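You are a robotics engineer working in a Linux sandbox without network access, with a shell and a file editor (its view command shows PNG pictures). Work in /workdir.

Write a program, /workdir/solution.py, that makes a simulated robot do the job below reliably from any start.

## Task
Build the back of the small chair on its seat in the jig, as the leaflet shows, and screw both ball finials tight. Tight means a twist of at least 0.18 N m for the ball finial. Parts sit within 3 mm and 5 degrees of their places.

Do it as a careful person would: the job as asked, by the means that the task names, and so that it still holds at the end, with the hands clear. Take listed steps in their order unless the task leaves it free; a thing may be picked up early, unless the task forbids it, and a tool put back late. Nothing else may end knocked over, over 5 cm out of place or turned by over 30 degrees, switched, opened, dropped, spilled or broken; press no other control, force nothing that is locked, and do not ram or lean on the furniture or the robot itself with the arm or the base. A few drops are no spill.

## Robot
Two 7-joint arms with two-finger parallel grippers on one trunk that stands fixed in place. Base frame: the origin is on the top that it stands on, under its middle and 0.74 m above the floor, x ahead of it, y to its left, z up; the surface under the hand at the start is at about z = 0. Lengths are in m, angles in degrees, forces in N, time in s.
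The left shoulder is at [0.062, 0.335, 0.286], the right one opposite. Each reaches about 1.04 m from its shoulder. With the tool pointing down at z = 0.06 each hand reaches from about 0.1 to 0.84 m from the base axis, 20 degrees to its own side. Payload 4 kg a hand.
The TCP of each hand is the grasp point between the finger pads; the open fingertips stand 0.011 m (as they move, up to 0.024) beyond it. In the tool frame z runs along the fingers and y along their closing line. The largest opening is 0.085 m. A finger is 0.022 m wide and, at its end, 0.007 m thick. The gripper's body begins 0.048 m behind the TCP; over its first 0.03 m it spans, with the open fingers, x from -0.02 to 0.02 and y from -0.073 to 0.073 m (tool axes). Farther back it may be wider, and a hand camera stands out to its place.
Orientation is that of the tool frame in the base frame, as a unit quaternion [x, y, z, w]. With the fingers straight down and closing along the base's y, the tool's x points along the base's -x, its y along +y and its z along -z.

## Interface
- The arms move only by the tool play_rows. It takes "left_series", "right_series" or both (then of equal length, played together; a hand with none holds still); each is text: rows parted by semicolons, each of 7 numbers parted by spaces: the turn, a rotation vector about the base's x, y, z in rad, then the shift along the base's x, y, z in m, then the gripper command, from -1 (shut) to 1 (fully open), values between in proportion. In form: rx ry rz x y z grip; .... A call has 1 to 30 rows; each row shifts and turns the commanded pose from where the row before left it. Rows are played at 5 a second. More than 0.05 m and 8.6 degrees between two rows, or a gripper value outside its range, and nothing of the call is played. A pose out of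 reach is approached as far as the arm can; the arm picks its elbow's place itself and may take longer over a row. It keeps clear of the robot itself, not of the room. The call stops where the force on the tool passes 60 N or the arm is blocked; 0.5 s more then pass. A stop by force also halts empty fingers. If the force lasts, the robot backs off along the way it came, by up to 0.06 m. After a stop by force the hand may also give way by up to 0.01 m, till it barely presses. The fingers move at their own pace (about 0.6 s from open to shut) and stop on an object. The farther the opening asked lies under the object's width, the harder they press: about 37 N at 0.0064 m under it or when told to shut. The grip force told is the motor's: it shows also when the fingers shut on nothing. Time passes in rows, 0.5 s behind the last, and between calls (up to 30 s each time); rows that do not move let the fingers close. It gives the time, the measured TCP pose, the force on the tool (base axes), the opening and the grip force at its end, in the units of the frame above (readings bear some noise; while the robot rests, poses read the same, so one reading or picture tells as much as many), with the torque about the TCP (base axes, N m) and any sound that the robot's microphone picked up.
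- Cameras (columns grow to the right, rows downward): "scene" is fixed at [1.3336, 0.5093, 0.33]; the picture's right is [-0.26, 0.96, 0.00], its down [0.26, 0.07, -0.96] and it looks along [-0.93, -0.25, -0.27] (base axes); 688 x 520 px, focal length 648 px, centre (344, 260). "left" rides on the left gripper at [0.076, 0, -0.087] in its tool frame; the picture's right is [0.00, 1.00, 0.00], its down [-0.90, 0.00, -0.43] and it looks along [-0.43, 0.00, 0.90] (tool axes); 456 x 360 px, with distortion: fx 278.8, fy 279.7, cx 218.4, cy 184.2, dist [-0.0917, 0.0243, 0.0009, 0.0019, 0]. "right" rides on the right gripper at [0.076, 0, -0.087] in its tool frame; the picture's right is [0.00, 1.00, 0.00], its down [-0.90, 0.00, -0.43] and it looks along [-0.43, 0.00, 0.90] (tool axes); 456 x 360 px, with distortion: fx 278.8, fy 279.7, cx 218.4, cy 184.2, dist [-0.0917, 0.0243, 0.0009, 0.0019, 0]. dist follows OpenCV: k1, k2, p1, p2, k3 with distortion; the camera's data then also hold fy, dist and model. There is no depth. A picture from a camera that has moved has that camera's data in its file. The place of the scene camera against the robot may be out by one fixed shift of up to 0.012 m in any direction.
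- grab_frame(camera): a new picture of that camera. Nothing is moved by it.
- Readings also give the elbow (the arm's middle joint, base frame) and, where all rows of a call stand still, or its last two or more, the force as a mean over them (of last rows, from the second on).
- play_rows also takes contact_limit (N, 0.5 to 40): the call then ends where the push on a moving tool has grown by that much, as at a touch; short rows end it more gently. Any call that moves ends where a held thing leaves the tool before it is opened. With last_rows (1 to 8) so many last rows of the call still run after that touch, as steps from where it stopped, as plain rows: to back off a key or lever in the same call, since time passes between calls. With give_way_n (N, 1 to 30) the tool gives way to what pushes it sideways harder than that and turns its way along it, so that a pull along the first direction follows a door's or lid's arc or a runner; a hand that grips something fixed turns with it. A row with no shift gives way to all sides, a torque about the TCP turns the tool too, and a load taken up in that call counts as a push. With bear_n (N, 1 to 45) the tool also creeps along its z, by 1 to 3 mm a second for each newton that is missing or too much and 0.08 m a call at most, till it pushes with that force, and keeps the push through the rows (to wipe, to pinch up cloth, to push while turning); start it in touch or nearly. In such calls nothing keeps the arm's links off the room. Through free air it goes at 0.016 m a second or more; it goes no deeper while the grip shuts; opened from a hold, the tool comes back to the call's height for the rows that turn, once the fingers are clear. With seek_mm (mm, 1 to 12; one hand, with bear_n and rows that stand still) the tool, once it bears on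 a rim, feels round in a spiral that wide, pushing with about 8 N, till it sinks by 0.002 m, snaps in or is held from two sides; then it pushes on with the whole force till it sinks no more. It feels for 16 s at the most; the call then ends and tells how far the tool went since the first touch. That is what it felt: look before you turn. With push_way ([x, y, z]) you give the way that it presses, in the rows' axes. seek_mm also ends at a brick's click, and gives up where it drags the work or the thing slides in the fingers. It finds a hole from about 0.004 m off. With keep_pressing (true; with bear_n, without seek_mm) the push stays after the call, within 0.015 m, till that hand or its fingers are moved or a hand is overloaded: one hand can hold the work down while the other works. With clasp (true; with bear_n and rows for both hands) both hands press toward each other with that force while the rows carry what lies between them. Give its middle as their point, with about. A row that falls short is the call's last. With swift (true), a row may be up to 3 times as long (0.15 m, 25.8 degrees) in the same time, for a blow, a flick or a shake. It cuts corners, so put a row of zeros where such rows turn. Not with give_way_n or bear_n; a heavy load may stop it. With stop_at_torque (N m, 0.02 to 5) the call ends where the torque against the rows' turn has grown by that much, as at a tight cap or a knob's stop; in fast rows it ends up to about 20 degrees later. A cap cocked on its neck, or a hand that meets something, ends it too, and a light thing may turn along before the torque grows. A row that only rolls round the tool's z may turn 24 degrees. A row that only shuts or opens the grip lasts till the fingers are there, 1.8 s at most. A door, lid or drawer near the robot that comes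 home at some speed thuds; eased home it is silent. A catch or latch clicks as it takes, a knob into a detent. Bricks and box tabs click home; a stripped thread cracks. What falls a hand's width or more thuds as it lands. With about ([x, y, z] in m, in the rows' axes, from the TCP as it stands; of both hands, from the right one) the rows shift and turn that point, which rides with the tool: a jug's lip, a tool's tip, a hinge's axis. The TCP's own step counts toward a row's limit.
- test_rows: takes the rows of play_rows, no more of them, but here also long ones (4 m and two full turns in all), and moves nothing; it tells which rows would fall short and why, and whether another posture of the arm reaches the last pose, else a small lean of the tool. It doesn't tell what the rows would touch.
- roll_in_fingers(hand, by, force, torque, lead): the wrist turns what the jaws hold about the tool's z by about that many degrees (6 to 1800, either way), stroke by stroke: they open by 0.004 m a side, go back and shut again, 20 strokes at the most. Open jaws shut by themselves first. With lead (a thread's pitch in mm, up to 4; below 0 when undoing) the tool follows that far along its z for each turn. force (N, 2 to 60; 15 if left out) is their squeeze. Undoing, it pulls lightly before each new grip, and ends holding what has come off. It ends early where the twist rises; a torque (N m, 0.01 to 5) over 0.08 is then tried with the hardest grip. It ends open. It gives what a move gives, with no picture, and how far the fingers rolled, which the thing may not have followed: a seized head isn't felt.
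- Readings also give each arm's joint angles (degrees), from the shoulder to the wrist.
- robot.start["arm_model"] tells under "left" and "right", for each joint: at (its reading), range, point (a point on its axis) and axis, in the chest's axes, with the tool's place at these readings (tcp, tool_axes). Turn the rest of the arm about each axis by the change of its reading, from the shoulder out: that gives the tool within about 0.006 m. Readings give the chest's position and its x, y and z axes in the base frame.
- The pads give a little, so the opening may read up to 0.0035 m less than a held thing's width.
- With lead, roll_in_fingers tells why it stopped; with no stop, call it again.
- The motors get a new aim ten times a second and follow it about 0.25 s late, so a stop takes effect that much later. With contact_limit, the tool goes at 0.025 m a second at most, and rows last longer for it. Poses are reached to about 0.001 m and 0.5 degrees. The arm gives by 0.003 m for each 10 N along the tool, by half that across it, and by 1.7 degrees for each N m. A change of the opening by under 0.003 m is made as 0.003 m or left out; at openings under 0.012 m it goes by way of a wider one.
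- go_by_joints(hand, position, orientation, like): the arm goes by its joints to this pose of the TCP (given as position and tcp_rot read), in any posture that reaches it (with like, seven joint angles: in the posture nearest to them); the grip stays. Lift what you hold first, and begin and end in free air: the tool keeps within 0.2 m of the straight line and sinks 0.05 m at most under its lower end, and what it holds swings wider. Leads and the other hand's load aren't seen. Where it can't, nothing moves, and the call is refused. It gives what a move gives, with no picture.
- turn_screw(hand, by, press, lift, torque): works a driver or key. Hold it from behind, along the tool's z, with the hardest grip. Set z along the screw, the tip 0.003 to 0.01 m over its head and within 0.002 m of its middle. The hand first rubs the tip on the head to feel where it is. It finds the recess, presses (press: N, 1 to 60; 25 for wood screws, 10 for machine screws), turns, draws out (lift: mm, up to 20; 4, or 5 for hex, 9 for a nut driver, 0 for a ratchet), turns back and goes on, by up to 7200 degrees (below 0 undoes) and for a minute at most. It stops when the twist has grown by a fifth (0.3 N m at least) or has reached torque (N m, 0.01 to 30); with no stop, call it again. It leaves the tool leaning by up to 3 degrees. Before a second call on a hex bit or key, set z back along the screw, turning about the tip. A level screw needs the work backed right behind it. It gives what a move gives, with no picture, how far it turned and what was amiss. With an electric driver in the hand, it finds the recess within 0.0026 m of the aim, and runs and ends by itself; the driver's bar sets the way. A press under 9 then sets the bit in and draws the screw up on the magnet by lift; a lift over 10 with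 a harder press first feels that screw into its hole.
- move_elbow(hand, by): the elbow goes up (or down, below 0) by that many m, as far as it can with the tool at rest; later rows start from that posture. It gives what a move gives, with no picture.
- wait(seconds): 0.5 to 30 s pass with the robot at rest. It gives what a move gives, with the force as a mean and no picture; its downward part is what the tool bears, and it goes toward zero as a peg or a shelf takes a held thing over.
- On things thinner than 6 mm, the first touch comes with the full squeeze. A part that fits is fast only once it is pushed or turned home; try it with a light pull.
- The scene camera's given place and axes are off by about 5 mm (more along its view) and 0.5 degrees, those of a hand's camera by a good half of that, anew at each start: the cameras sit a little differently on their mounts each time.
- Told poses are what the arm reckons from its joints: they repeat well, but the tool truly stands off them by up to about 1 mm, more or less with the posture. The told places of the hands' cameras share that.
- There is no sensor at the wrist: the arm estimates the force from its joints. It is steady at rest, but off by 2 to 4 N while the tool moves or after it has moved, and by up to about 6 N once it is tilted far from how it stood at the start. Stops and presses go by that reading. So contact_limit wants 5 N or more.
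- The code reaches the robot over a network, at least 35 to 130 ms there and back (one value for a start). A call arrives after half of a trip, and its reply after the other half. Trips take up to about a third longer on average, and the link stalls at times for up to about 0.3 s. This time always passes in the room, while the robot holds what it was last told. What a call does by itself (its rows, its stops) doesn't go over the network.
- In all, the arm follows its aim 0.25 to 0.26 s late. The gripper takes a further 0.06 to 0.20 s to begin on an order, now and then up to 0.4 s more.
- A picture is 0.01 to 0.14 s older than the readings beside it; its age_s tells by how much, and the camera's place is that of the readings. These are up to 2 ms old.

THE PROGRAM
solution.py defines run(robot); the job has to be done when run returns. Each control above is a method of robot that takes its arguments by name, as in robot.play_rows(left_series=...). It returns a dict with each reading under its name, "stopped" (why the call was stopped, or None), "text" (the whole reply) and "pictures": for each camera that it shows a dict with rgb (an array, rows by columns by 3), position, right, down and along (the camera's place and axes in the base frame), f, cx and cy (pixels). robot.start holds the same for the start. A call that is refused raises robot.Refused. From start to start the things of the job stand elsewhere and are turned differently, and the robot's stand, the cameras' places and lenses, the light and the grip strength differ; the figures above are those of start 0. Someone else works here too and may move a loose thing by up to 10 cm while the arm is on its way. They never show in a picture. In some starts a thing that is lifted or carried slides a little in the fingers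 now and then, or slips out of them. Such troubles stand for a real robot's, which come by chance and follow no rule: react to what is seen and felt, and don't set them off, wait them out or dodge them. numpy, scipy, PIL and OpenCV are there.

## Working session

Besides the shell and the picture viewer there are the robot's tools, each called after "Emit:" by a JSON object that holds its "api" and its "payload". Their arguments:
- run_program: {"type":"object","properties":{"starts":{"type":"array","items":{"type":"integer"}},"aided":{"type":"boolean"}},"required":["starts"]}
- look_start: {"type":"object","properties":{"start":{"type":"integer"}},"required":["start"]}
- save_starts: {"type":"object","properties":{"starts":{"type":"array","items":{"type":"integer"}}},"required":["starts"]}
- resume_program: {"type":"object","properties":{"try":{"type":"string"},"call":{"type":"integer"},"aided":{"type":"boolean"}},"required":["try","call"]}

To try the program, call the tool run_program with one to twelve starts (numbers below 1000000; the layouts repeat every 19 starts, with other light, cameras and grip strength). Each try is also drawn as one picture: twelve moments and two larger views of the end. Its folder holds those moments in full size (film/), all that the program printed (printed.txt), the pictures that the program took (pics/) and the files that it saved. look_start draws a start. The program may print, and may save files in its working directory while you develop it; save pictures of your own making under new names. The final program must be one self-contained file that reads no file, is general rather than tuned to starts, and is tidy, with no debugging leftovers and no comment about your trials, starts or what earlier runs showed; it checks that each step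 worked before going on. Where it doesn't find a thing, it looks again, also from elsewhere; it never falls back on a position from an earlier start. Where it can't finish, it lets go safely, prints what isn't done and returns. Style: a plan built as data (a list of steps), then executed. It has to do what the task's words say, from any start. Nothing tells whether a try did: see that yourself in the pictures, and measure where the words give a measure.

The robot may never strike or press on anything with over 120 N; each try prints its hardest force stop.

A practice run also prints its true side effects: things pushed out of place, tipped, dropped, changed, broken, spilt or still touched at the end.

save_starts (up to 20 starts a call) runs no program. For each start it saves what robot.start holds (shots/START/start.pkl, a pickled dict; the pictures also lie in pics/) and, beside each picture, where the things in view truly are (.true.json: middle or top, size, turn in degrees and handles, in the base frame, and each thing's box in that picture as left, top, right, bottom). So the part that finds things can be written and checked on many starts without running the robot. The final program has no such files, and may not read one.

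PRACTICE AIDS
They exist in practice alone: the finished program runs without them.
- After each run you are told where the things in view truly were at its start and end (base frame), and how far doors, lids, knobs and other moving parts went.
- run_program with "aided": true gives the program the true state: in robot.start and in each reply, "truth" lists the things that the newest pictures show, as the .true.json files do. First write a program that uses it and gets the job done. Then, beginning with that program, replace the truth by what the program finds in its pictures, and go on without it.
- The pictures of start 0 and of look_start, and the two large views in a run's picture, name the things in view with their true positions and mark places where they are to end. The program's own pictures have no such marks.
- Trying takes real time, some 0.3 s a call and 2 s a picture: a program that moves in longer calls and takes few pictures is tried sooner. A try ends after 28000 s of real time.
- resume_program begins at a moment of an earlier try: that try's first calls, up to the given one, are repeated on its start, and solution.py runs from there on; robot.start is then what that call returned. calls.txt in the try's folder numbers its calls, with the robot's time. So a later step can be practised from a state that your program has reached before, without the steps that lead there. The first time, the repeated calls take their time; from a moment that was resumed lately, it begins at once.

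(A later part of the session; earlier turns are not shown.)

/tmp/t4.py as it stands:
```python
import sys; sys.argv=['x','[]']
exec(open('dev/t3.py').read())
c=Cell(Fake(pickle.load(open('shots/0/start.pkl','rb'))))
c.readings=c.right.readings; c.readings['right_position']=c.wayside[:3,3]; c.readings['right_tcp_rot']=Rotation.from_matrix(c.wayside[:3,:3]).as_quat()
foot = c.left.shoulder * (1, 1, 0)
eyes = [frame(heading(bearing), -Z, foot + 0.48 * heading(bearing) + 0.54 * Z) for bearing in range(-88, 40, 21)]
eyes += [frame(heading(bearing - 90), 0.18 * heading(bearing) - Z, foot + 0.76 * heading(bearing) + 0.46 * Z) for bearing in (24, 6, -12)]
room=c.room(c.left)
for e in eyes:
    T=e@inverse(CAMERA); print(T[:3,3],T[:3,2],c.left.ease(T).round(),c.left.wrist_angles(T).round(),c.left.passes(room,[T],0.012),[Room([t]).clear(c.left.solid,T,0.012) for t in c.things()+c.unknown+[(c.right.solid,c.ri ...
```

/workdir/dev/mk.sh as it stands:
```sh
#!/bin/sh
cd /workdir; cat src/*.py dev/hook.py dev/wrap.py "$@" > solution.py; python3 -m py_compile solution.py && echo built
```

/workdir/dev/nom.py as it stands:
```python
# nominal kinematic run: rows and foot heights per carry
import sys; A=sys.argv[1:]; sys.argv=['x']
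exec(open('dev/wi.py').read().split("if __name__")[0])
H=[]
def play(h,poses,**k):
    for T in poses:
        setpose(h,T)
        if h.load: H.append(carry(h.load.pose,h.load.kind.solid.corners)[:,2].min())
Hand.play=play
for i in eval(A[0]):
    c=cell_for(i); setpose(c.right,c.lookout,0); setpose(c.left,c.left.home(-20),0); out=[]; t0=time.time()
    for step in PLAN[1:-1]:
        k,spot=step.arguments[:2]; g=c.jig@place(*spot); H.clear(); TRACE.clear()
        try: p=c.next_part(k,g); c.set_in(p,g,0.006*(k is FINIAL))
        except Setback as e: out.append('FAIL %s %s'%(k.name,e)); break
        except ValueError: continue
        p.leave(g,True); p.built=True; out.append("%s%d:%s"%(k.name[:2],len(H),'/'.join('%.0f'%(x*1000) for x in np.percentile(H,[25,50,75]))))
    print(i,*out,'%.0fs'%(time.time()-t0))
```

```bash
cd /workdir; cat dev/wi.py; cat dev/st.py
```

```text
# what-if: kinematic stand-in, random resting poses
import sys; ARGS=sys.argv[1:]; sys.argv=['x','[]']
exec(open('dev/t3.py').read())
def setpose(h,T,q7=None):
    h.readings[h.side+'_position']=T[:3,3]; h.readings[h.side+'_tcp_rot']=Rotation.from_matrix(T[:3,:3]).as_quat(); h.aim=T
    h.readings[h.side+'_elbow']=h.shoulder+h.elbow(T); q=np.array(h.readings[h.side+'_joint angles'],float); tw=h.wrist_angles(T)[2]
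    q[2]=0; q[6]=h.senses[1]*(tw if q7 is not None else tw+360*round((h.senses[1]*q[6]-tw)/360)); h.readings[h.side+'_joint angles']=q
def play(h,poses,**k):
    for T in poses: setpose(h,T)
Hand.play=play; Hand.reaches=lambda h,path: h.ease(np.array(path),181).min()>-3
def call(h,control,**k):
    if control=='go_by_joints': setpose(h,shift(*k['position'])@turn(Rotation.from_quat(k['orientation']).as_rotvec()),0)
Hand.call=call
def jaws(h,o): h.opening=o; h.readings[h.side+'_width']=o*MM
Hand.jaws=jaws
TRACE=[]
def reach_for(c,h,p,hold): h.jaws(hold.opening); c.travel(h,raised(hold.pose@hold.grasp.pose,HOVER)); h.play([hold.pose@hold.grasp.pose]); TRACE.append('%s:%d'%(desc(hold),hold.grasp.width))
def shut_on(c,h,p,hold): h.jaws(hold.grasp.width); return inverse(hold.grasp.pose)
def insert(c,h,p,hold,pecks): h.play([hold.pose@inverse(p.local)]); TRACE.append('>'+desc(hold)); return True
Cell.reach_for,Cell.shut_on,Cell.insert=reach_for,shut_on,insert
Cell.watch=lambda c,p:None
def locate(c,p,goal): c.travel(c.right,c.wayside); p.sure=True
Cell.locate=locate
def inspect(c,p,*a): c.travel(c.right,c.lookout); p.sure=True
Cell.inspect=inspect
def random_rest(c,part,rng):
    k=part.kind; room=Room(c.things(part))
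    while True:
        if k.axis[0]: R=turn(X,rng.choice([0,90,270,180] if k is RAIL else [0,90,270]))
        else: R=turn(X,{POST:92,SPINDLE:92,SPLAT:90,FINIAL:83}[k])
        T=c.jig@place(rng.uniform(-450,500),rng.uniform(-170,330),0)@turn(Z,rng.uniform(0,360))@R@shift(*-k.solid.middle)
        T=raised(T,-carry(T,k.solid.corners)[:,2].min())
        for z in (0,0.037,0.024):
            P=raised(T,z); mid=carry(P,k.solid.middle)*(1,1,0)+(z-0.002)*Z
            if room.clear(k.solid,raised(P,0.0006),0.0003) and (z==0 or any(s.within(carry(inverse(p),mid)[None],0)[0] for s,p in c.fixtures[:2])): return P
def trial(layout,stage,seed):
    rng=np.random.default_rng(seed); c=cell_for(layout); TRACE.clear()
    for step in PLAN[1:stage]:
        k,spot=step.arguments[:2]; g=c.jig@place(*spot); p=c.next_part(k,g); p.leave(g,True); p.built=True
    k,spot=PLAN[stage].arguments[:2]; g=c.jig@place(*spot); p=c.next_part(k,g); p.leave(random_rest(c,p,rng),True)
    setpose(c.right,c.wayside,0); setpose(c.left,c.left.home(-20),0); return c,p,g,0.006*(k is FINIAL)
if __name__=='__main__' and ARGS:
    from collections import Counter
    tally=Counter()
    for seed in range(*eval(ARGS[1])):
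        stages=eval(ARGS[0]); stage=stages[seed%len(stages)]; c,p,g,th=trial(seed%19,stage,seed); P=inverse(c.jig)@p.pose; t0=time.time(); msgs=[]
        for _ in range(4):
            try: c.let_go(); c.set_in(p,g,th); break
            except Setback as e: msgs.append(str(e)[-22:])
        key='ok' if not msgs else 'late' if len(msgs)<4 else 'FAIL'; tally[p.kind.name,key]+=1
        if msgs or len(ARGS)>2: print(seed,stage,p.kind.name,key,(carry(P,p.kind.solid.middle)*1000).round(),'az%.0f up%.0f'%(azimuth(P[:3,:3]@p.kind.axis),np.degrees(np.arccos(P[2,2].clip(-1,1)))),dict(Counter(msgs)),*TRACE[:8],'%.0fs'%(time.time()-t0),flush=True)
    print(sorted(tally.items()))
# offline: rebuild a Cell from a run's saved state.  c,S=revive(run,call)
exec(open('dev/t4.py').read().split("if __name__")[0])
KINDS={k.name:k for k in (POST,SPINDLE,SPLAT,RAIL,CREST,FINIAL)}
_w=open('dev/wrap.py').read(); exec(_w[_w.index('def restore'):_w.index("wrap(Cell,'next_part'")])
class Fake:
    class Refused(Exception): pass
    def __init__(s,st): s.start=st
def revive(run,call=10**9):
    S=load(run); n=int(run.split('start')[1])%19
    st=pickle.load(open(f'shots/{n}/start.pkl','rb'))
    s=[s for s in pickle.load(open(f'runs/{run}/states.pkl','rb')) if s['n']<=call][-1]
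    c=Cell(Fake(st)); restore(c,s)
    c.left.readings.update([x for x in S if int(x['tag'])<=call][-1]['read'])
    for h in c.hands: h.aim=h.pose
    return c,S
```

```bash
cd /workdir; export OMP_NUM_THREADS=1; dev/mk.sh; (timeout 560 python3 dev/nom.py "range(19)" > /tmp/nom.txt 2>&1 &) ; timeout 560 python3 dev/sv.py 035_start110 035_start111 035_start112 035_start113 035_start114 035_start115 035_start116 035_start117 035_start118 035_start119 2>&1 | tail -12; cat /tmp/nom.txt | tail -22 | cut -c1-200
```

```text
built
035_start110 cast -0.00 jig [0.7 0.3] 0.0 leaf 1/-0 1 1 3 2 31s
035_start111 cast 0.04 jig [ 0.8 -0.8] -0.1 leaf 1/-0 1 2 2 2 33s
035_start112 cast 0.01 jig [ 0.6 -0.4] -0.0 leaf 1/-0 1 1 2 0 32s
035_start113 cast 0.03 jig [ 0.5 -0.6] 0.0 leaf 1/-0 1 1 1 3 32s
035_start114 cast 0.01 jig [-0.1  0.2] 0.2 leaf 2/-0 1 2 3 2 34s
035_start115 cast 0.01 jig [0.5 0.2] -0.0 leaf 1/-1 1 1 1 2 30s
035_start116 cast 0.05 jig [0.  1.2] 0.1 leaf 1/-0 2 2 2 2 29s
035_start117 cast 0.02 jig [1.6 0.1] 0.1 leaf 1/0 1 1 2 4 29s
035_start118 cast 0.03 jig [0.3 0.9] 0.0 leaf 1/0 1 1 2 2 28s
035_start119 cast -0.01 jig [0.5 0.1] 0.1 leaf 1/-0 1 1 4 5 28s
0 po30:84/89/89 po25:67/104/104 lo105:90/95/95 sp42:50/54/74 sp41:50/59/74 sp39:62/65/74 sp40:50/74/74 sp36:74/85/94 cr56:55/90/139 fi73:50/155/239 fi51:56/96/244 12s
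1 po30:84/89/89 po25:67/104/104 lo107:90/95/95 sp42:50/54/74 sp41:50/59/74 sp39:62/65/74 sp40:50/74/74 sp36:74/85/94 cr60:84/90/124 fi51:52/57/191 fi64:47/62/93 8s
2 po30:84/89/89 po25:67/104/104 lo62:90/90/112 sp42:50/54/74 sp41:50/59/74 sp39:62/65/74 sp40:50/74/74 sp36:74/85/94 cr109:83/85/90 fi55:49/57/135 fi66:56/133/213 8s
3 po30:84/89/89 po25:67/104/104 lo60:90/95/95 sp44:65/74/80 sp41:59/74/79 sp39:62/65/74 sp40:50/74/74 sp36:74/85/94 cr60:66/90/124 fi37:50/74/248 fi50:56/103/244 9s
4 po30:84/89/89 po25:67/104/104 lo57:90/90/125 sp42:50/54/74 sp41:50/59/74 sp39:62/65/74 sp40:50/74/74 sp36:74/85/94 cr48:78/90/169 fi50:46/56/192 fi60:54/62/249 8s
5 po30:84/89/89 po23:55/97/104 lo74:90/95/206 sp48:74/104/134 sp46:74/94/134 sp39:74/74/120 sp38:74/74/93 sp36:74/85/94 cr60:70/90/124 fi39:53/58/249 fi114:44/47/84 9s
6 po30:84/89/89 po25:67/104/104 lo72:90/90/209 sp42:50/54/74 sp41:50/59/74 sp39:62/65/74 sp40:50/74/74 sp36:74/85/94 cr52:62/90/154 fi34:74/183/276 fi64:54/62/87 8s
7 po30:84/89/89 po23:55/97/104 lo60:90/95/95 sp50:74/89/134 sp46:74/94/134 sp39:62/65/74 sp38:74/74/93 sp36:74/85/94 cr61:55/90/120 fi62:56/87/136 fi46:56/241/309 10s
8 po30:84/89/89 po25:67/104/104 lo57:84/90/90 sp42:50/54/74 sp41:50/59/74 sp39:62/65/74 sp40:50/74/74 sp36:74/85/94 cr60:84/90/124 fi43:48/50/195 fi48:55/150/249 9s
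9 po30:84/89/89 po23:55/97/104 lo60:81/90/90 sp48:74/104/134 sp46:74/94/134 sp39:74/74/120 sp38:74/74/93 sp36:74/85/94 cr46:82/90/176 fi49:53/58/168 fi54:50/244/256 8s
10 po30:84/89/89 po23:55/97/104 lo72:90/95/185 sp48:74/104/134 sp46:74/94/134 sp39:74/74/120 sp38:74/74/93 sp36:74/85/94 cr59:70/90/127 fi45:54/58/166 fi70:45/70/90 8s
11 po30:84/89/89 po25:67/104/104 lo59:90/95/95 sp42:50/54/74 sp41:50/59/74 sp39:62/65/74 sp40:50/74/74 sp36:74/85/94 cr61:84/90/120 fi68:49/139/215 fi60:50/82/215 16s
12 po30:84/89/89 po25:67/104/104 lo53:76/84/105 sp42:50/54/74 sp41:50/59/74 sp39:62/65/74 sp40:50/74/74 sp36:74/85/94 cr107:83/85/90 fi51:53/57/155 fi59:57/75/248 9s
13 po30:84/89/89 po25:67/104/104 lo60:90/95/95 sp42:50/54/74 sp41:50/59/74 sp39:62/65/74 sp40:50/74/74 sp36:74/85/94 cr106:83/85/90 fi50:53/57/170 fi64:50/54/194 11s
14 po30:84/89/89 po25:67/104/104 lo75:90/95/198 sp42:50/54/74 sp41:50/59/74 sp39:62/65/74 sp40:50/74/74 sp36:74/85/94 cr57:70/90/135 fi54:55/57/135 fi62:50/52/63 8s
15 po30:84/89/89 po25:67/104/104 lo75:90/95/215 sp42:50/54/74 sp41:50/59/74 sp39:62/65/74 sp40:50/74/74 sp36:74/85/94 cr58:70/90/131 fi70:50/53/90 fi58:50/83/219 12s
16 po30:84/89/89 po25:67/104/104 lo60:84/90/90 sp42:50/54/74 sp41:50/59/74 sp37:50/65/74 sp42:50/74/74 sp36:74/85/94 cr59:84/90/127 fi74:50/52/89 fi106:46/49/87 10s
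17 po30:84/89/89 po25:67/104/104 lo59:90/90/95 sp42:50/54/74 sp41:50/59/74 sp37:50/65/74 sp42:50/74/74 sp36:74/85/94 cr62:90/90/140 fi66:48/56/90 fi88:50/53/199 40s
18 po30:84/89/89 po25:67/104/104 lo72:90/95/173 sp42:50/54/74 sp41:50/59/74 sp39:62/65/74 sp40:50/74/74 sp36:74/85/94 cr57:70/90/135 fi59:57/69/101 fi73:56/65/117 8s
```

Emit:
{"api": "run_program", "payload": {"starts": [120,121,122,123,124,125,126,127,128,129,130,131]}}

```text
start 120: the program ran to its end; ended at 1407 s after 692 calls; force stops 0; side effects: none; picture: runs/036_start120/film.png
truly, at the start (base frame, m): chair post middle [0.12, -0.05, 0.123], turned 45.0 degrees; chair post middle [0.17, 0.0, 0.123], turned 45.0 degrees; lower back rail middle [0.583, 0.301, 0.01], turned -39.0 degrees; turned spindle middle [0.144, -0.117, 0.084], turned 45.0 degrees; turned spindle middle [0.175, -0.086, 0.084], turned 45.0 degrees; turned spindle middle [0.206, -0.055, 0.084], turned 45.0 degrees; turned spindle middle [0.238, -0.024, 0.084], turned 45.0 degrees; vase splat middle [0.24, -0.12, 0.084], turned 45.0 degrees; arched crest rail middle [0.757, 0.534, 0.023], turned 96.0 degrees; ball finial middle [0.755, 0.326, 0.013], turned -62.0 degrees; ball finial middle [0.615, 0.385, 0.013], turned -18.0 degrees; leaflet middle [0.486, 0.645, 0.133], turned 47.0 degrees; small chair seat middle [0.431, 0.134, 0.025], turned 45.0 degrees
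truly, at the end (base frame, m): chair post middle [0.276, 0.113, 0.136], turned 43.0 degrees; chair post middle [0.453, 0.29, 0.136], turned 43.0 degrees; lower back rail middle [0.364, 0.202, 0.081], turned 45.0 degrees; turned spindle middle [0.302, 0.139, 0.151], turned -19.0 degrees; turned spindle middle [0.328, 0.165, 0.151], turned 45.0 degrees; turned spindle middle [0.401, 0.238, 0.151], turned 30.0 degrees; turned spindle middle [0.426, 0.264, 0.151], turned 15.0 degrees; vase splat middle [0.365, 0.202, 0.151], turned 45.0 degrees; arched crest rail middle [0.364, 0.201, 0.235], turned 45.0 degrees; ball finial middle [0.276, 0.113, 0.261], turned -44.0 degrees; ball finial middle [0.452, 0.29, 0.261], turned -147.0 degrees; small chair seat middle [0.431, 0.134, 0.025], turned 45.0 degrees
first finial: the finial is no longer where it was

start 121: the program ran to its end; ended at 1240 s after 552 calls; force stops 0; side effects: none; picture: runs/036_start121/film.png
truly, at the start (base frame, m): chair post middle [0.049, -0.12, 0.123], turned 45.0 degrees; chair post middle [0.099, -0.071, 0.123], turned 45.0 degrees; lower back rail middle [0.533, 0.237, 0.01], turned 128.0 degrees; turned spindle middle [0.073, -0.188, 0.084], turned 45.0 degrees; turned spindle middle [0.105, -0.157, 0.084], turned 45.0 degrees; turned spindle middle [0.136, -0.126, 0.084], turned 45.0 degrees; turned spindle middle [0.167, -0.095, 0.084], turned 45.0 degrees; vase splat middle [0.17, -0.191, 0.084], turned 45.0 degrees; arched crest rail middle [0.576, 0.285, 0.023], turned 136.0 degrees; ball finial middle [0.57, 0.453, 0.013], turned 56.0 degrees; ball finial middle [0.612, 0.391, 0.013], turned -113.0 degrees; leaflet middle [0.424, 0.539, 0.133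], turned 46.0 degrees; small chair seat middle [0.361, 0.064, 0.025], turned 45.0 degrees
truly, at the end (base frame, m): chair post middle [0.205, 0.043, 0.136], turned 44.0 degrees; chair post middle [0.381, 0.219, 0.136], turned 44.0 degrees; lower back rail middle [0.293, 0.131, 0.081], turned 45.0 degrees; turned spindle middle [0.231, 0.069, 0.151], turned 75.0 degrees; turned spindle middle [0.256, 0.094, 0.151], turned 45.0 degrees; turned spindle middle [0.33, 0.168, 0.151], turned 60.0 degrees; turned spindle middle [0.355, 0.193, 0.151], turned 75.0 degrees; vase splat middle [0.293, 0.131, 0.151], turned 45.0 degrees; arched crest rail middle [0.293, 0.131, 0.235], turned -135.0 degrees; ball finial middle [0.205, 0.043, 0.261], turned 62.0 degrees; ball finial middle [0.381, 0.22, 0.261], turned 122.0 degrees; small chair seat middle [0.361, 0.064, 0.025], turned 45.0 degrees
look the back over: a splat is not seen in its place

start 122: the program ran to its end; ended at 1321 s after 630 calls; force stops 0; side effects: none; picture: runs/036_start122/film.png
truly, at the start (base frame, m): chair post middle [0.12, -0.05, 0.123], turned 45.0 degrees; chair post middle [0.17, 0.0, 0.123], turned 45.0 degrees; lower back rail middle [0.625, 0.277, 0.01], turned -33.0 degrees; turned spindle middle [0.144, -0.117, 0.084], turned 45.0 degrees; turned spindle middle [0.175, -0.086, 0.084], turned 45.0 degrees; turned spindle middle [0.206, -0.055, 0.084], turned 45.0 degrees; turned spindle middle [0.238, -0.024, 0.084], turned 45.0 degrees; vase splat middle [0.24, -0.12, 0.084], turned 45.0 degrees; arched crest rail middle [0.646, 0.397, 0.023], turned 131.0 degrees; ball finial middle [0.644, 0.518, 0.013], turned -59.0 degrees; ball finial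 middle [0.776, 0.441, 0.013], turned -72.0 degrees; leaflet middle [0.362, 0.521, 0.133], turned 44.0 degrees; small chair seat middle [0.431, 0.134, 0.025], turned 45.0 degrees
truly, at the end (base frame, m): chair post middle [0.276, 0.113, 0.136], turned 43.0 degrees; chair post middle [0.453, 0.29, 0.136], turned 43.0 degrees; lower back rail middle [0.364, 0.202, 0.081], turned 45.0 degrees; turned spindle middle [0.302, 0.139, 0.151], turned 47.0 degrees; turned spindle middle [0.328, 0.165, 0.151], turned 43.0 degrees; turned spindle middle [0.401, 0.238, 0.151], turned 45.0 degrees; turned spindle middle [0.427, 0.264, 0.151], turned 46.0 degrees; vase splat middle [0.364, 0.202, 0.151], turned 45.0 degrees; arched crest rail middle [0.364, 0.202, 0.235], turned 45.0 degrees; ball finial middle [0.452, 0.29, 0.261], turned -7.0 degrees; ball finial middle [0.276, 0.113, 0.261], turned -37.0 degrees; small chair seat middle [0.431, 0.134, 0.025], turned 45.0 degrees
crest rail: the crest rail slipped out of the fingers

start 123: the program ran to its end; ended at 1679 s after 795 calls; force stops 0; side effects: none; picture: runs/036_start123/film.png
truly, at the start (base frame, m): chair post middle [0.049, -0.12, 0.123], turned 45.0 degrees; chair post middle [0.099, -0.071, 0.123], turned 45.0 degrees; lower back rail middle [0.498, 0.256, 0.01], turned 134.0 degrees; turned spindle middle [0.073, -0.188, 0.084], turned 45.0 degrees; turned spindle middle [0.105, -0.157, 0.084], turned 45.0 degrees; turned spindle middle [0.136, -0.126, 0.084], turned 45.0 degrees; turned spindle middle [0.167, -0.095, 0.084], turned 45.0 degrees; vase splat middle [0.17, -0.191, 0.084], turned 45.0 degrees; arched crest rail middle [0.715, 0.328, 0.023], turned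 -158.0 degrees; ball finial middle [0.581, 0.351, 0.013], turned 143.0 degrees; ball finial middle [0.514, 0.45, 0.013], turned -177.0 degrees; leaflet middle [0.323, 0.537, 0.133], turned 47.0 degrees; small chair seat middle [0.361, 0.064, 0.025], turned 45.0 degrees
truly, at the end (base frame, m): chair post middle [0.205, 0.042, 0.136], turned 43.0 degrees; chair post middle [0.382, 0.219, 0.136], turned 44.0 degrees; lower back rail middle [0.293, 0.131, 0.081], turned 45.0 degrees; turned spindle middle [0.231, 0.069, 0.151], turned 120.0 degrees; turned spindle middle [0.257, 0.094, 0.151], turned 44.0 degrees; turned spindle middle [0.33, 0.168, 0.151], turned 60.0 degrees; turned spindle middle [0.355, 0.193, 0.151], turned 75.0 degrees; vase splat middle [0.293, 0.131, 0.151], turned 45.0 degrees; arched crest rail middle [0.293, 0.131, 0.235], turned -135.0 degrees; ball finial middle [0.381, 0.22, 0.261], turned 108.0 degrees; ball finial middle [0.205, 0.043, 0.261], turned -119.0 degrees; small chair seat middle [0.361, 0.064, 0.025], turned 45.0 degrees
lower rail: the lower rail slipped out of the fingers | splat: the splat slipped out of the fingers | crest rail: the crest rail slipped out of the fingers | second finial: the finial slipped out of the fingers

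start 124: the program ran to its end; ended at 2041 s after 1184 calls; force stops 0; side effects: none; picture: runs/036_start124/film.png
truly, at the start (base frame, m): chair post middle [0.049, -0.12, 0.123], turned 45.0 degrees; chair post middle [0.099, -0.071, 0.123], turned 45.0 degrees; lower back rail middle [0.525, 0.217, 0.01], turned 137.0 degrees; turned spindle middle [0.073, -0.188, 0.084], turned 45.0 degrees; turned spindle middle [0.105, -0.157, 0.084], turned 45.0 degrees; turned spindle middle [0.136, -0.126, 0.084], turned 45.0 degrees; turned spindle middle [0.167, -0.095, 0.084], turned 45.0 degrees; vase splat middle [0.17, -0.191, 0.084], turned 45.0 degrees; arched crest rail middle [0.565, 0.277, 0.023], turned 142.0 degrees; ball finial middle [0.545, 0.404, 0.013], turned 65.0 degrees; ball finial middle [0.615, 0.438, 0.013], turned -121.0 degrees; leaflet middle [0.352, 0.52, 0.133], turned 29.0 degrees; small chair seat middle [0.361, 0.064, 0.025], turned 45.0 degrees
truly, at the end (base frame, m): chair post middle [0.296, 0.085, 0.047], turned 128.0 degrees; chair post middle [0.294, 0.323, 0.019], turned 90.0 degrees; lower back rail middle [0.301, 0.2, 0.048], turned -88.0 degrees; turned spindle middle [0.231, 0.068, 0.109], turned 59.0 degrees; turned spindle middle [0.065, 0.277, 0.008], turned -77.0 degrees; turned spindle middle [-0.008, 0.11, 0.008], turned 17.0 degrees; turned spindle middle [0.01, 0.134, 0.008], turned -171.0 degrees; vase splat middle [0.17, -0.191, 0.084], turned 45.0 degrees; arched crest rail middle [0.588, 0.28, 0.011], turned 142.0 degrees; ball finial middle [0.545, 0.404, 0.013], turned 65.0 degrees; ball finial middle [0.615, 0.438, 0.013], turned -121.0 degrees; small chair seat middle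 [0.361, 0.064, 0.025], turned 45.0 degrees; setting block middle [-0.311, -0.028, 0.015], turned 65.0 degrees
fourth spindle: the spindle slipped out of the fingers | fourth spindle: the spindle slipped out of the fingers | fourth spindle: the left hand finds no free way | fourth spindle: the fingers met something over the spindle | fourth spindle: the fingers met something over the spindle | fourth spindle: the fingers met something over the spindle | fourth spindle: the fingers met something over the spindle | fourth spindle: the fingers met something over the spindle | not done: fourth spindle, splat, crest rail, first finial, second finial, look the back ov

start 125: the program ran to its end; ended at 1247 s after 584 calls; force stops 0; side effects: none; picture: runs/036_start125/film.png
truly, at the start (base frame, m): chair post middle [0.12, -0.049, 0.123], turned 45.0 degrees; chair post middle [0.17, 0.0, 0.123], turned 45.0 degrees; lower back rail middle [0.583, 0.304, 0.01], turned 130.0 degrees; turned spindle middle [0.144, -0.117, 0.084], turned 45.0 degrees; turned spindle middle [0.175, -0.086, 0.084], turned 45.0 degrees; turned spindle middle [0.206, -0.055, 0.084], turned 45.0 degrees; turned spindle middle [0.238, -0.024, 0.084], turned 45.0 degrees; vase splat middle [0.24, -0.12, 0.084], turned 45.0 degrees; arched crest rail middle [0.643, 0.361, 0.023], turned 135.0 degrees; ball finial middle [0.737, 0.349, 0.013], turned 124.0 degrees; ball finial middle [0.43, 0.356, 0.013], turned -52.0 degrees; small chair seat middle [0.431, 0.134, 0.025], turned 45.0 degrees; leaflet middle [0.371, 0.561, 0.133], turned 55.0 degrees
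truly, at the end (base frame, m): chair post middle [0.276, 0.113, 0.136], turned 43.0 degrees; chair post middle [0.453, 0.29, 0.136], turned 43.0 degrees; lower back rail middle [0.364, 0.201, 0.081], turned 45.0 degrees; turned spindle middle [0.302, 0.139, 0.151], turned 45.0 degrees; turned spindle middle [0.327, 0.165, 0.151], turned 46.0 degrees; turned spindle middle [0.401, 0.238, 0.151], turned 45.0 degrees; turned spindle middle [0.427, 0.264, 0.151], turned 45.0 degrees; vase splat middle [0.364, 0.201, 0.151], turned 45.0 degrees; arched crest rail middle [0.364, 0.201, 0.235], turned 45.0 degrees; ball finial middle [0.276, 0.113, 0.261], turned 76.0 degrees; ball finial middle [0.453, 0.29, 0.261], turned -26.0 degrees; small chair seat middle [0.431, 0.134, 0.025], turned 45.0 degrees

start 126: the program ran to its end; ended at 1225 s after 542 calls; force stops 0; side effects: none; picture: runs/036_start126/film.png
truly, at the start (base frame, m): chair post middle [0.12, -0.049, 0.123], turned 45.0 degrees; chair post middle [0.17, 0.0, 0.123], turned 45.0 degrees; lower back rail middle [0.787, 0.517, 0.01], turned 168.0 degrees; turned spindle middle [0.144, -0.117, 0.084], turned 45.0 degrees; turned spindle middle [0.175, -0.086, 0.084], turned 45.0 degrees; turned spindle middle [0.206, -0.055, 0.084], turned 45.0 degrees; turned spindle middle [0.238, -0.024, 0.084], turned 45.0 degrees; vase splat middle [0.24, -0.12, 0.084], turned 45.0 degrees; arched crest rail middle [0.637, 0.327, 0.023], turned 138.0 degrees; ball finial middle [0.649, 0.195, 0.013], turned -64.0 degrees; ball finial middle [0.65, 0.432, 0.013], turned 166.0 degrees; leaflet middle [0.419, 0.638, 0.133], turned 37.0 degrees; small chair seat middle [0.431, 0.134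, 0.025], turned 45.0 degrees
truly, at the end (base frame, m): chair post middle [0.276, 0.113, 0.136], turned 43.0 degrees; chair post middle [0.453, 0.29, 0.136], turned 43.0 degrees; lower back rail middle [0.365, 0.201, 0.081], turned -135.0 degrees; turned spindle middle [0.303, 0.139, 0.151], turned 15.0 degrees; turned spindle middle [0.328, 0.165, 0.151], turned 45.0 degrees; turned spindle middle [0.402, 0.238, 0.151], turned 30.0 degrees; turned spindle middle [0.427, 0.264, 0.151], turned 15.0 degrees; vase splat middle [0.365, 0.202, 0.151], turned 45.0 degrees; arched crest rail middle [0.365, 0.201, 0.235], turned -135.0 degrees; ball finial middle [0.277, 0.113, 0.261], turned -45.0 degrees; ball finial middle [0.453, 0.29, 0.261], turned 131.0 degrees; small chair seat middle [0.432, 0.134, 0.025], turned 45.0 degrees

start 127: the program ran to its end; ended at 1227 s after 553 calls; force stops 0; side effects: none; picture: runs/036_start127/film.png
truly, at the start (base frame, m): chair post middle [0.12, -0.05, 0.123], turned 45.0 degrees; chair post middle [0.17, 0.0, 0.123], turned 45.0 degrees; lower back rail middle [0.581, 0.314, 0.01], turned 128.0 degrees; turned spindle middle [0.144, -0.117, 0.084], turned 45.0 degrees; turned spindle middle [0.175, -0.086, 0.084], turned 45.0 degrees; turned spindle middle [0.206, -0.055, 0.084], turned 45.0 degrees; turned spindle middle [0.238, -0.024, 0.084], turned 45.0 degrees; vase splat middle [0.24, -0.12, 0.084], turned 45.0 degrees; arched crest rail middle [0.635, 0.361, 0.023], turned 136.0 degrees; ball finial middle [0.702, 0.386, 0.013], turned 75.0 degrees; ball finial middle [0.651, 0.433, 0.013], turned 155.0 degrees; leaflet middle [0.407, 0.591, 0.133], turned 54.0 degrees;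 small chair seat middle [0.431, 0.134, 0.025], turned 45.0 degrees
truly, at the end (base frame, m): chair post middle [0.276, 0.113, 0.136], turned 43.0 degrees; chair post middle [0.452, 0.29, 0.136], turned 43.0 degrees; lower back rail middle [0.364, 0.202, 0.081], turned 45.0 degrees; turned spindle middle [0.302, 0.14, 0.151], turned 75.0 degrees; turned spindle middle [0.328, 0.165, 0.151], turned 45.0 degrees; turned spindle middle [0.401, 0.238, 0.151], turned 60.0 degrees; turned spindle middle [0.426, 0.264, 0.151], turned 75.0 degrees; vase splat middle [0.364, 0.201, 0.151], turned 45.0 degrees; arched crest rail middle [0.364, 0.201, 0.235], turned -135.0 degrees; ball finial middle [0.276, 0.113, 0.261], turned -22.0 degrees; ball finial middle [0.452, 0.29, 0.261], turned 134.0 degrees; small chair seat middle [0.431, 0.134, 0.025], turned 45.0 degrees

start 128: the program ran to its end; ended at 1216 s after 579 calls; force stops 0; side effects: none; picture: runs/036_start128/film.png
truly, at the start (base frame, m): chair post middle [0.12, -0.05, 0.123], turned 45.0 degrees; chair post middle [0.17, 0.0, 0.123], turned 45.0 degrees; lower back rail middle [0.56, 0.345, 0.01], turned 135.0 degrees; turned spindle middle [0.144, -0.117, 0.084], turned 45.0 degrees; turned spindle middle [0.175, -0.086, 0.084], turned 45.0 degrees; turned spindle middle [0.206, -0.055, 0.084], turned 45.0 degrees; turned spindle middle [0.238, -0.024, 0.084], turned 45.0 degrees; vase splat middle [0.24, -0.12, 0.084], turned 45.0 degrees; arched crest rail middle [0.666, 0.408, 0.023], turned 121.0 degrees; ball finial middle [0.754, 0.502, 0.013], turned -47.0 degrees; ball finial middle [0.698, 0.527, 0.013], turned -95.0 degrees; small chair seat middle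 [0.431, 0.134, 0.025], turned 45.0 degrees; leaflet middle [0.366, 0.584, 0.133], turned 36.0 degrees
truly, at the end (base frame, m): chair post middle [0.276, 0.113, 0.136], turned 43.0 degrees; chair post middle [0.453, 0.29, 0.136], turned 43.0 degrees; lower back rail middle [0.364, 0.202, 0.081], turned 45.0 degrees; turned spindle middle [0.302, 0.139, 0.151], turned 72.0 degrees; turned spindle middle [0.327, 0.165, 0.151], turned 45.0 degrees; turned spindle middle [0.401, 0.238, 0.151], turned 60.0 degrees; turned spindle middle [0.427, 0.264, 0.151], turned 75.0 degrees; vase splat middle [0.364, 0.202, 0.151], turned 45.0 degrees; arched crest rail middle [0.364, 0.202, 0.235], turned 45.0 degrees; ball finial middle [0.276, 0.113, 0.261], turned -46.0 degrees; ball finial middle [0.453, 0.29, 0.261], turned 0.0 degrees; small chair seat middle [0.431, 0.134, 0.025], turned 45.0 degrees

start 129: the program ran to its end; ended at 1755 s after 911 calls; force stops 0; side effects: none; picture: runs/036_start129/film.png
truly, at the start (base frame, m): chair post middle [0.12, -0.05, 0.123], turned 45.0 degrees; chair post middle [0.17, 0.0, 0.123], turned 45.0 degrees; lower back rail middle [0.574, 0.297, 0.01], turned 137.0 degrees; turned spindle middle [0.144, -0.117, 0.084], turned 45.0 degrees; turned spindle middle [0.175, -0.086, 0.084], turned 45.0 degrees; turned spindle middle [0.206, -0.055, 0.084], turned 45.0 degrees; turned spindle middle [0.238, -0.024, 0.084], turned 45.0 degrees; vase splat middle [0.24, -0.12, 0.084], turned 45.0 degrees; arched crest rail middle [0.648, 0.371, 0.023], turned 148.0 degrees; ball finial middle [0.735, 0.479, 0.013], turned 136.0 degrees; ball finial middle [0.715, 0.417, 0.013], turned 123.0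 degrees; leaflet middle [0.467, 0.64, 0.133], turned 36.0 degrees; small chair seat middle [0.431, 0.134, 0.025], turned 45.0 degrees
truly, at the end (base frame, m): chair post middle [0.276, 0.113, 0.136], turned 43.0 degrees; chair post middle [0.453, 0.29, 0.136], turned 43.0 degrees; lower back rail middle [0.365, 0.202, 0.081], turned -135.0 degrees; turned spindle middle [0.302, 0.14, 0.151], turned -62.0 degrees; turned spindle middle [0.328, 0.165, 0.151], turned 45.0 degrees; turned spindle middle [0.401, 0.238, 0.151], turned 45.0 degrees; turned spindle middle [0.427, 0.264, 0.151], turned 30.0 degrees; vase splat middle [0.364, 0.202, 0.151], turned 45.0 degrees; arched crest rail middle [0.365, 0.202, 0.235], turned -135.0 degrees; ball finial middle [0.276, 0.113, 0.261], turned 152.0 degrees; ball finial middle [0.453, 0.29, 0.261], turned 134.0 degrees; small chair seat middle [0.432, 0.134, 0.025], turned 45.0 degrees
fourth spindle: the spindle slipped out of the fingers | fourth spindle: the spindle slipped out of the fingers | second finial: the finial is no longer where it was

start 130: the program ran to its end; ended at 1227 s after 559 calls; force stops 0; side effects: none; picture: runs/036_start130/film.png
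truly, at the start (base frame, m): chair post middle [0.085, -0.085, 0.123], turned 45.0 degrees; chair post middle [0.134, -0.035, 0.123], turned 45.0 degrees; lower back rail middle [0.581, 0.248, 0.01], turned 135.0 degrees; turned spindle middle [0.109, -0.153, 0.084], turned 45.0 degrees; turned spindle middle [0.14, -0.122, 0.084], turned 45.0 degrees; turned spindle middle [0.171, -0.091, 0.084], turned 45.0 degrees; turned spindle middle [0.202, -0.059, 0.084], turned 45.0 degrees; vase splat middle [0.205, -0.156, 0.084], turned 45.0 degrees; arched crest rail middle [0.578, 0.348, 0.023], turned 145.0 degrees; ball finial middle [0.665, 0.467, 0.013], turned -138.0 degrees; ball finial middle [0.693, 0.338, 0.013], turned 109.0 degrees; leaflet middle [0.371, 0.523, 0.133], turned 47.0 degrees; small chair seat middle [0.396, 0.099, 0.025], turned 45.0 degrees
truly, at the end (base frame, m): chair post middle [0.241, 0.078, 0.136], turned 43.0 degrees; chair post middle [0.417, 0.255, 0.136], turned 43.0 degrees; lower back rail middle [0.329, 0.166, 0.081], turned 45.0 degrees; turned spindle middle [0.267, 0.104, 0.151], turned 1.0 degrees; turned spindle middle [0.292, 0.129, 0.151], turned 34.0 degrees; turned spindle middle [0.366, 0.203, 0.151], turned 31.0 degrees; turned spindle middle [0.391, 0.229, 0.151], turned 16.0 degrees; vase splat middle [0.329, 0.166, 0.151], turned 45.0 degrees; arched crest rail middle [0.329, 0.166, 0.235], turned -135.0 degrees; ball finial middle [0.241, 0.078, 0.261], turned -47.0 degrees; ball finial middle [0.417, 0.255, 0.261], turned 127.0 degrees; small chair seat middle [0.396, 0.099, 0.025], turned 45.0 degrees

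start 131: the program ran to its end; ended at 1343 s after 644 calls; force stops 0; side effects: none; picture: runs/036_start131/film.png
truly, at the start (base frame, m): chair post middle [0.085, -0.085, 0.123], turned 45.0 degrees; chair post middle [0.134, -0.035, 0.123], turned 45.0 degrees; lower back rail middle [0.654, 0.347, 0.01], turned 126.0 degrees; turned spindle middle [0.109, -0.153, 0.084], turned 45.0 degrees; turned spindle middle [0.14, -0.122, 0.084], turned 45.0 degrees; turned spindle middle [0.171, -0.091, 0.084], turned 45.0 degrees; turned spindle middle [0.202, -0.059, 0.084], turned 45.0 degrees; vase splat middle [0.205, -0.156, 0.084], turned 45.0 degrees; arched crest rail middle [0.573, 0.289, 0.023], turned 143.0 degrees; ball finial middle [0.467, 0.297, 0.013], turned 52.0 degrees; ball finial middle [0.404, 0.361, 0.013], turned -94.0 degrees; leaflet middle [0.4, 0.615, 0.133], turned 43.0 degrees; small chair seat middle [0.396, 0.099, 0.025], turned 45.0 degrees
truly, at the end (base frame, m): chair post middle [0.24, 0.078, 0.136], turned 43.0 degrees; chair post middle [0.417, 0.255, 0.136], turned 44.0 degrees; lower back rail middle [0.329, 0.166, 0.081], turned 45.0 degrees; turned spindle middle [0.267, 0.104, 0.151], turned 45.0 degrees; turned spindle middle [0.292, 0.129, 0.151], turned 45.0 degrees; turned spindle middle [0.365, 0.203, 0.151], turned 56.0 degrees; turned spindle middle [0.391, 0.228, 0.151], turned 45.0 degrees; vase splat middle [0.329, 0.166, 0.151], turned 45.0 degrees; arched crest rail middle [0.329, 0.166, 0.235], turned -135.0 degrees; ball finial middle [0.417, 0.255, 0.261], turned 51.0 degrees; ball finial middle [0.24, 0.078, 0.261], turned 87.0 degrees; small chair seat middle [0.396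, 0.099, 0.025], turned 45.0 degrees
second finial: the finial slipped out of the fingers
```

```bash
cd /workdir; cp solution.py /tmp/dev_036.py; cp -r src /tmp/src_036; cat dev/lg.py; grep -n "" runs/036_start124/log.txt | sed -n '30,140p' | cut -c1-260
```

```text
# compact log: runs of 'lower' lines folded
import sys,re
for run in sys.argv[1].split(','):
    out=[];acc=[]
    for l in open(f'/workdir/runs/{run}/log.txt').read().split('\n'):
        m=re.match(r'\s+\[(\d+) \d+s\] lower \((.*?)\) h (\S+) of (\d+)',l)
        if m:
            if not acc: acc=['   [%s] lower/%s:'%(m[1],m[4])]
            acc.append(m[3]); continue
        if acc: out.append(' '.join(acc)); acc=[]
        if 'go_by_joints None' in l or 'roll_in_fingers' in l: continue
        out.append(re.sub(r' +',' ',l)[:170])
    a,b=(int(x) for x in (sys.argv[2:4] or (0,9999)))
    print(run); print('\n'.join(out[a:b]))
30:done: lower rail
31:   [180 313s] picked spindle tilt 0 cost 0.0 open 34 width 11.5
32:   [187 324s] watch q0.67 n236 seen [-0. -0.  0.] 0.7  
33:   [193 336s] lower (0, 5.5) h 12.0 of 12 w 11.5
34:   [197 343s] lower (0, 0) h 0.1 of 12 w 11.5
35:   [202 347s] inspect q0.67 n245 off [ 0.5 -1.9  0.4] 
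36:done: first spindle
37:   [212 360s] picked spindle tilt 0 cost 0.0 open 34 width 11.5
38:   [219 370s] watch q0.66 n237 seen [ 0.5  0.1 -2.2] 0.1  
39:   [223 381s] lower (0, 5.5) h 12.1 of 12 w 11.5
40:   [226 387s] lower (0, 0) h 0.1 of 12 w 11.5
41:   [231 391s] inspect q0.77 n244 off [ 0.2 -1.9  0.4] 
42:done: second spindle
43:   [241 404s] picked spindle tilt 0 cost 0.0 open 34 width 11.5
44:   [247 413s] watch q0.79 n251 seen [ 1.1  0.  -2.4] 0.1  
45:   [251 423s] lower (0, 5.5) h 12.0 of 12 w 11.5
46:   [258 433s] lower (0, 0) h -0.1 of 12 w 11.5
47:   [263 437s] inspect q0.85 n244 off [ 0.4 -2.   0.2] 
48:done: third spindle
49:   [271 448s] picked spindle tilt 0 cost 0.0 open 34 width 12.0
50:   [278] STOP stopped in row 4 (left hand): the held thing left the tool; the commanded pose is now the measured one
51:   [279 468s] follow failed 7 goal [0.17 0.13 0.18] [ 0.  0. -1.] miss [-43.5 -45.2  -0.2] 0.4 q [ 100.    8.   16.  125.   -3.   48. -142.] [  93.    3.   19.  131.   -2.   46. -132.] min ease 34 : [[1.0, 0.0, 0.0], [0.0, 1.0, 0.0], [0.0, 0.0, 1.0]]
52:fourth spindle: the spindle slipped out of the fingers
53:   [297 492s] search spindle [('0.90', 484), ('0.90', 484), ('0.90', 484)]
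54:   [306] go_by_joints None 
55:   [310 521s] confirm spindle True q0.86 n443 
56:   [317 532s] picked spindle tilt 31 cost 3.7 open 36 width 13.1
57:   [324 545s] watch q0.70 n235 seen [ 2.   2.  -0.8] 0.3  
58:   [327 550s] lower (0, 5.5) h 48.1 of 12 w 13.1
59:   [331 555s] lower (0, 0) h 12.4 of 12 w 13.1
60:   [335 561s] lower (2.5, 0) h 13.1 of 12 w 13.1
61:   [340 570s] lower (-2.5, 0) h -1.3 of 12 w 13.1
62:   [357 587s] confirm spindle False q0.43 n387 
63:   [369 596s] search spindle []
64:   [384 624s] search spindle [('0.63', 819), ('0.60', 794), ('0.60', 794)]
65:   [388] go_by_joints None 
66:   [402 670s] confirm spindle True q0.63 n362 
67:   [402 670s] inspect q0.63 n362 off [ 9.2 -6.9  9.7] 
68:   [414 687s] picked spindle tilt 6 cost 0.2 open 34 width 11.5
69:   [422 697s] watch q0.46 n231 seen [-1.7 -1.7 -0.5] 0.2  
70:   [426 710s] lower (0, 5.5) h -13.5 of 12 w 11.5
71:   [430 718s] lower (0, 0) h -11.8 of 12 w 11.5
72:   [448 736s] confirm spindle False q0.32 n384 
73:   [455] go_by_joints None 
74:   [465 761s] search spindle [('0.76', 566), ('0.73', 566), ('0.55', 554)]
75:   [476 785s] confirm spindle True q0.78 n439 
76:   [476 785s] inspect q0.78 n439 off [ 162.3 -217.5   97.3] 
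77:   [485 800s] picked spindle tilt 23 cost 2.7 open 36 width 13.1
78:   [494 823s] lower (0, 0) h -3.2 of 0 w 13.1
79:   [510 842s] confirm spindle True q0.83 n432 
80:   [523 859s] picked spindle tilt 32 cost 2.4 open 34 width 11.5
81:   [530 872s] watch q0.71 n184 seen [ 0.6  0.6 -0.6] 0.2  
82:   [534 885s] lower (0, 5.5) h -11.6 of 12 w 11.5
83:   [537 892s] lower (0, 0) h -12.6 of 12 w 11.5
84:   [555 911s] confirm spindle False q0.41 n378 
85:   [574 943s] search spindle [('0.88', 488), ('0.88', 489), ('0.88', 488)]
86:   [589 979s] confirm spindle True q0.92 n434 
87:   [589 979s] inspect q0.92 n434 off [ 126.4 -216.4   91.7] 
88:   [598 995s] picked spindle tilt 2 cost 2.4 open 37 width 14.7
89:   [607 1019s] lower (0, 0) h -1.4 of 0 w 14.7
90:   [621 1034s] confirm spindle True q0.87 n437 
91:   [632 1047s] picked spindle tilt 32 cost 2.7 open 34 width 11.5
92:   [634] STOP stopped in row 5 (left hand): the held thing left the tool; the commanded pose is now the measured one
93:   [635 1050s] follow failed 41 goal [0.21 0.05 0.25] [ 0.61  0.61 -0.5 ] miss [ 373.3  292.3 -159.2] 116.7 q [-44.  51. -38. 106.  -1.  15.  66.] [-39.  43. -36. 106.  -1.  20.  62.] min ease 9 : [[1.0, 0.0, 0.0], [0.0, 1.0, 0.0], [0.0, 0.0, 1.0]]
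94:fourth spindle: the spindle slipped out of the fingers
95:   [653 1080s] search spindle [('0.89', 586), ('0.89', 584), ('0.89', 584)]
96:   [666 1108s] confirm spindle True q0.74 n431 
97:   [675 1120s] picked spindle tilt 32 cost 2.7 open 34 width 12.0
98:   [682 1134s] watch q0.69 n183 seen [0.4 0.4 1.6] 0.5  
99:   [686 1146s] lower (0, 5.5) h -11.6 of 12 w 11.5
100:   [693 1157s] lower (0, 0) h -12.8 of 12 w 11.5
101:   [711 1175s] confirm spindle False q0.38 n395 
102:   [727 1203s] search spindle [('0.88', 514), ('0.88', 515), ('0.88', 515)]
103:   [738 1230s] confirm spindle True q0.84 n439 
104:   [738 1230s] inspect q0.84 n439 off [ 111.8 -216.4   95.1] 
105:   [749 1254s] picked spindle tilt 10 cost 2.4 open 36 width 14.4
106:   [760 1289s] lower (0, 0) h -1.2 of 0 w 14.4
107:   [767] go_by_joints None 
108:   [779 1315s] confirm spindle False q0.46 n436 
109:   [791] go_by_joints None 
110:   [802 1358s] search spindle [('0.90', 590), ('0.91', 588), ('0.91', 584)]
111:   [814 1383s] confirm spindle True q0.81 n437 
112:   [823 1397s] picked spindle tilt 32 cost 2.6 open 34 width 11.5
113:   [830 1411s] watch q0.67 n179 seen [ 2.4  2.5 -0.2] 1.5  
114:   [834 1423s] lower (0, 5.5) h -12.4 of 12 w 11.5
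115:   [838 1432s] lower (0, 0) h -13.1 of 12 w 11.5
116:   [856 1451s] confirm spindle False q0.31 n362 
117:   [874 1485s] search spindle [('0.85', 517), ('0.85', 511), ('0.83', 419)]
118:   [887 1522s] confirm spindle True q0.82 n396 
119:   [887 1522s] inspect q0.82 n396 off [  81.  -219.1  109.1] 
120:   [899] move_elbow None : [[1.0, 0.0, 0.0], [0.0, 1.0, 0.0], [0.0, 0.0, 1.0]]
121:   [900 1545s] picked spindle tilt 51 cost 8.1 open 34 width 12.0
122:   [901] test_rows: left hand would fall short: row 18 (row 18: joint 1 at its end (1 is at the shoulder); short by 0.026 m and 0.0 degrees; another posture of the arm reaches the 
123:   [902] test_rows: left hand would fall short: row 18 (row 18: joint 1 at its end (1 is at the shoulder); short by 0.018 m and 1.0 degrees; another posture of the arm reaches the 
124:   [903] test_rows: left hand would fall short: row 18 (row 18: joint 1 at its end (1 is at the shoulder); short by 0.029 m and 0.0 degrees; another posture of the arm reaches the 
125:fourth spindle: the left hand finds no free way
126:   [913] STOP stopped in row 1 (left hand): the held thing left the tool; the commanded pose is now the measured one
127:   [915] move_elbow None : [[1.0, 0.0, 0.0], [0.0, 1.0, 0.0], [0.0, 0.0, 1.0]]
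128:   [923] go_by_joints None 
129:   [937 1611s] search spindle [('0.94', 589), ('0.94', 589), ('0.93', 590)]
130:   [947 1633s] confirm spindle True q0.85 n442 
131:   [957 1651s] picked spindle tilt 35 cost 9.6 open 24 width 14.7
132:   [968 1672s] lower (0, 0) h 0.4 of 0 w 14.7
133:   [981 1686s] confirm spindle False q0.32 n434 
134:   [997 1715s] search spindle [('0.59', 561), ('0.57', 545)]
135:   [1004] go_by_joints None 
136:   [1012 1747s] confirm spindle True q0.70 n439 
137:fourth spindle: the fingers met something over the spindle
138:   [1030 1771s] confirm spindle True q0.69 n437 
139:fourth spindle: the fingers met something over the spindle
140:   [1051 1797s] confirm spindle True q0.71 n432 
```

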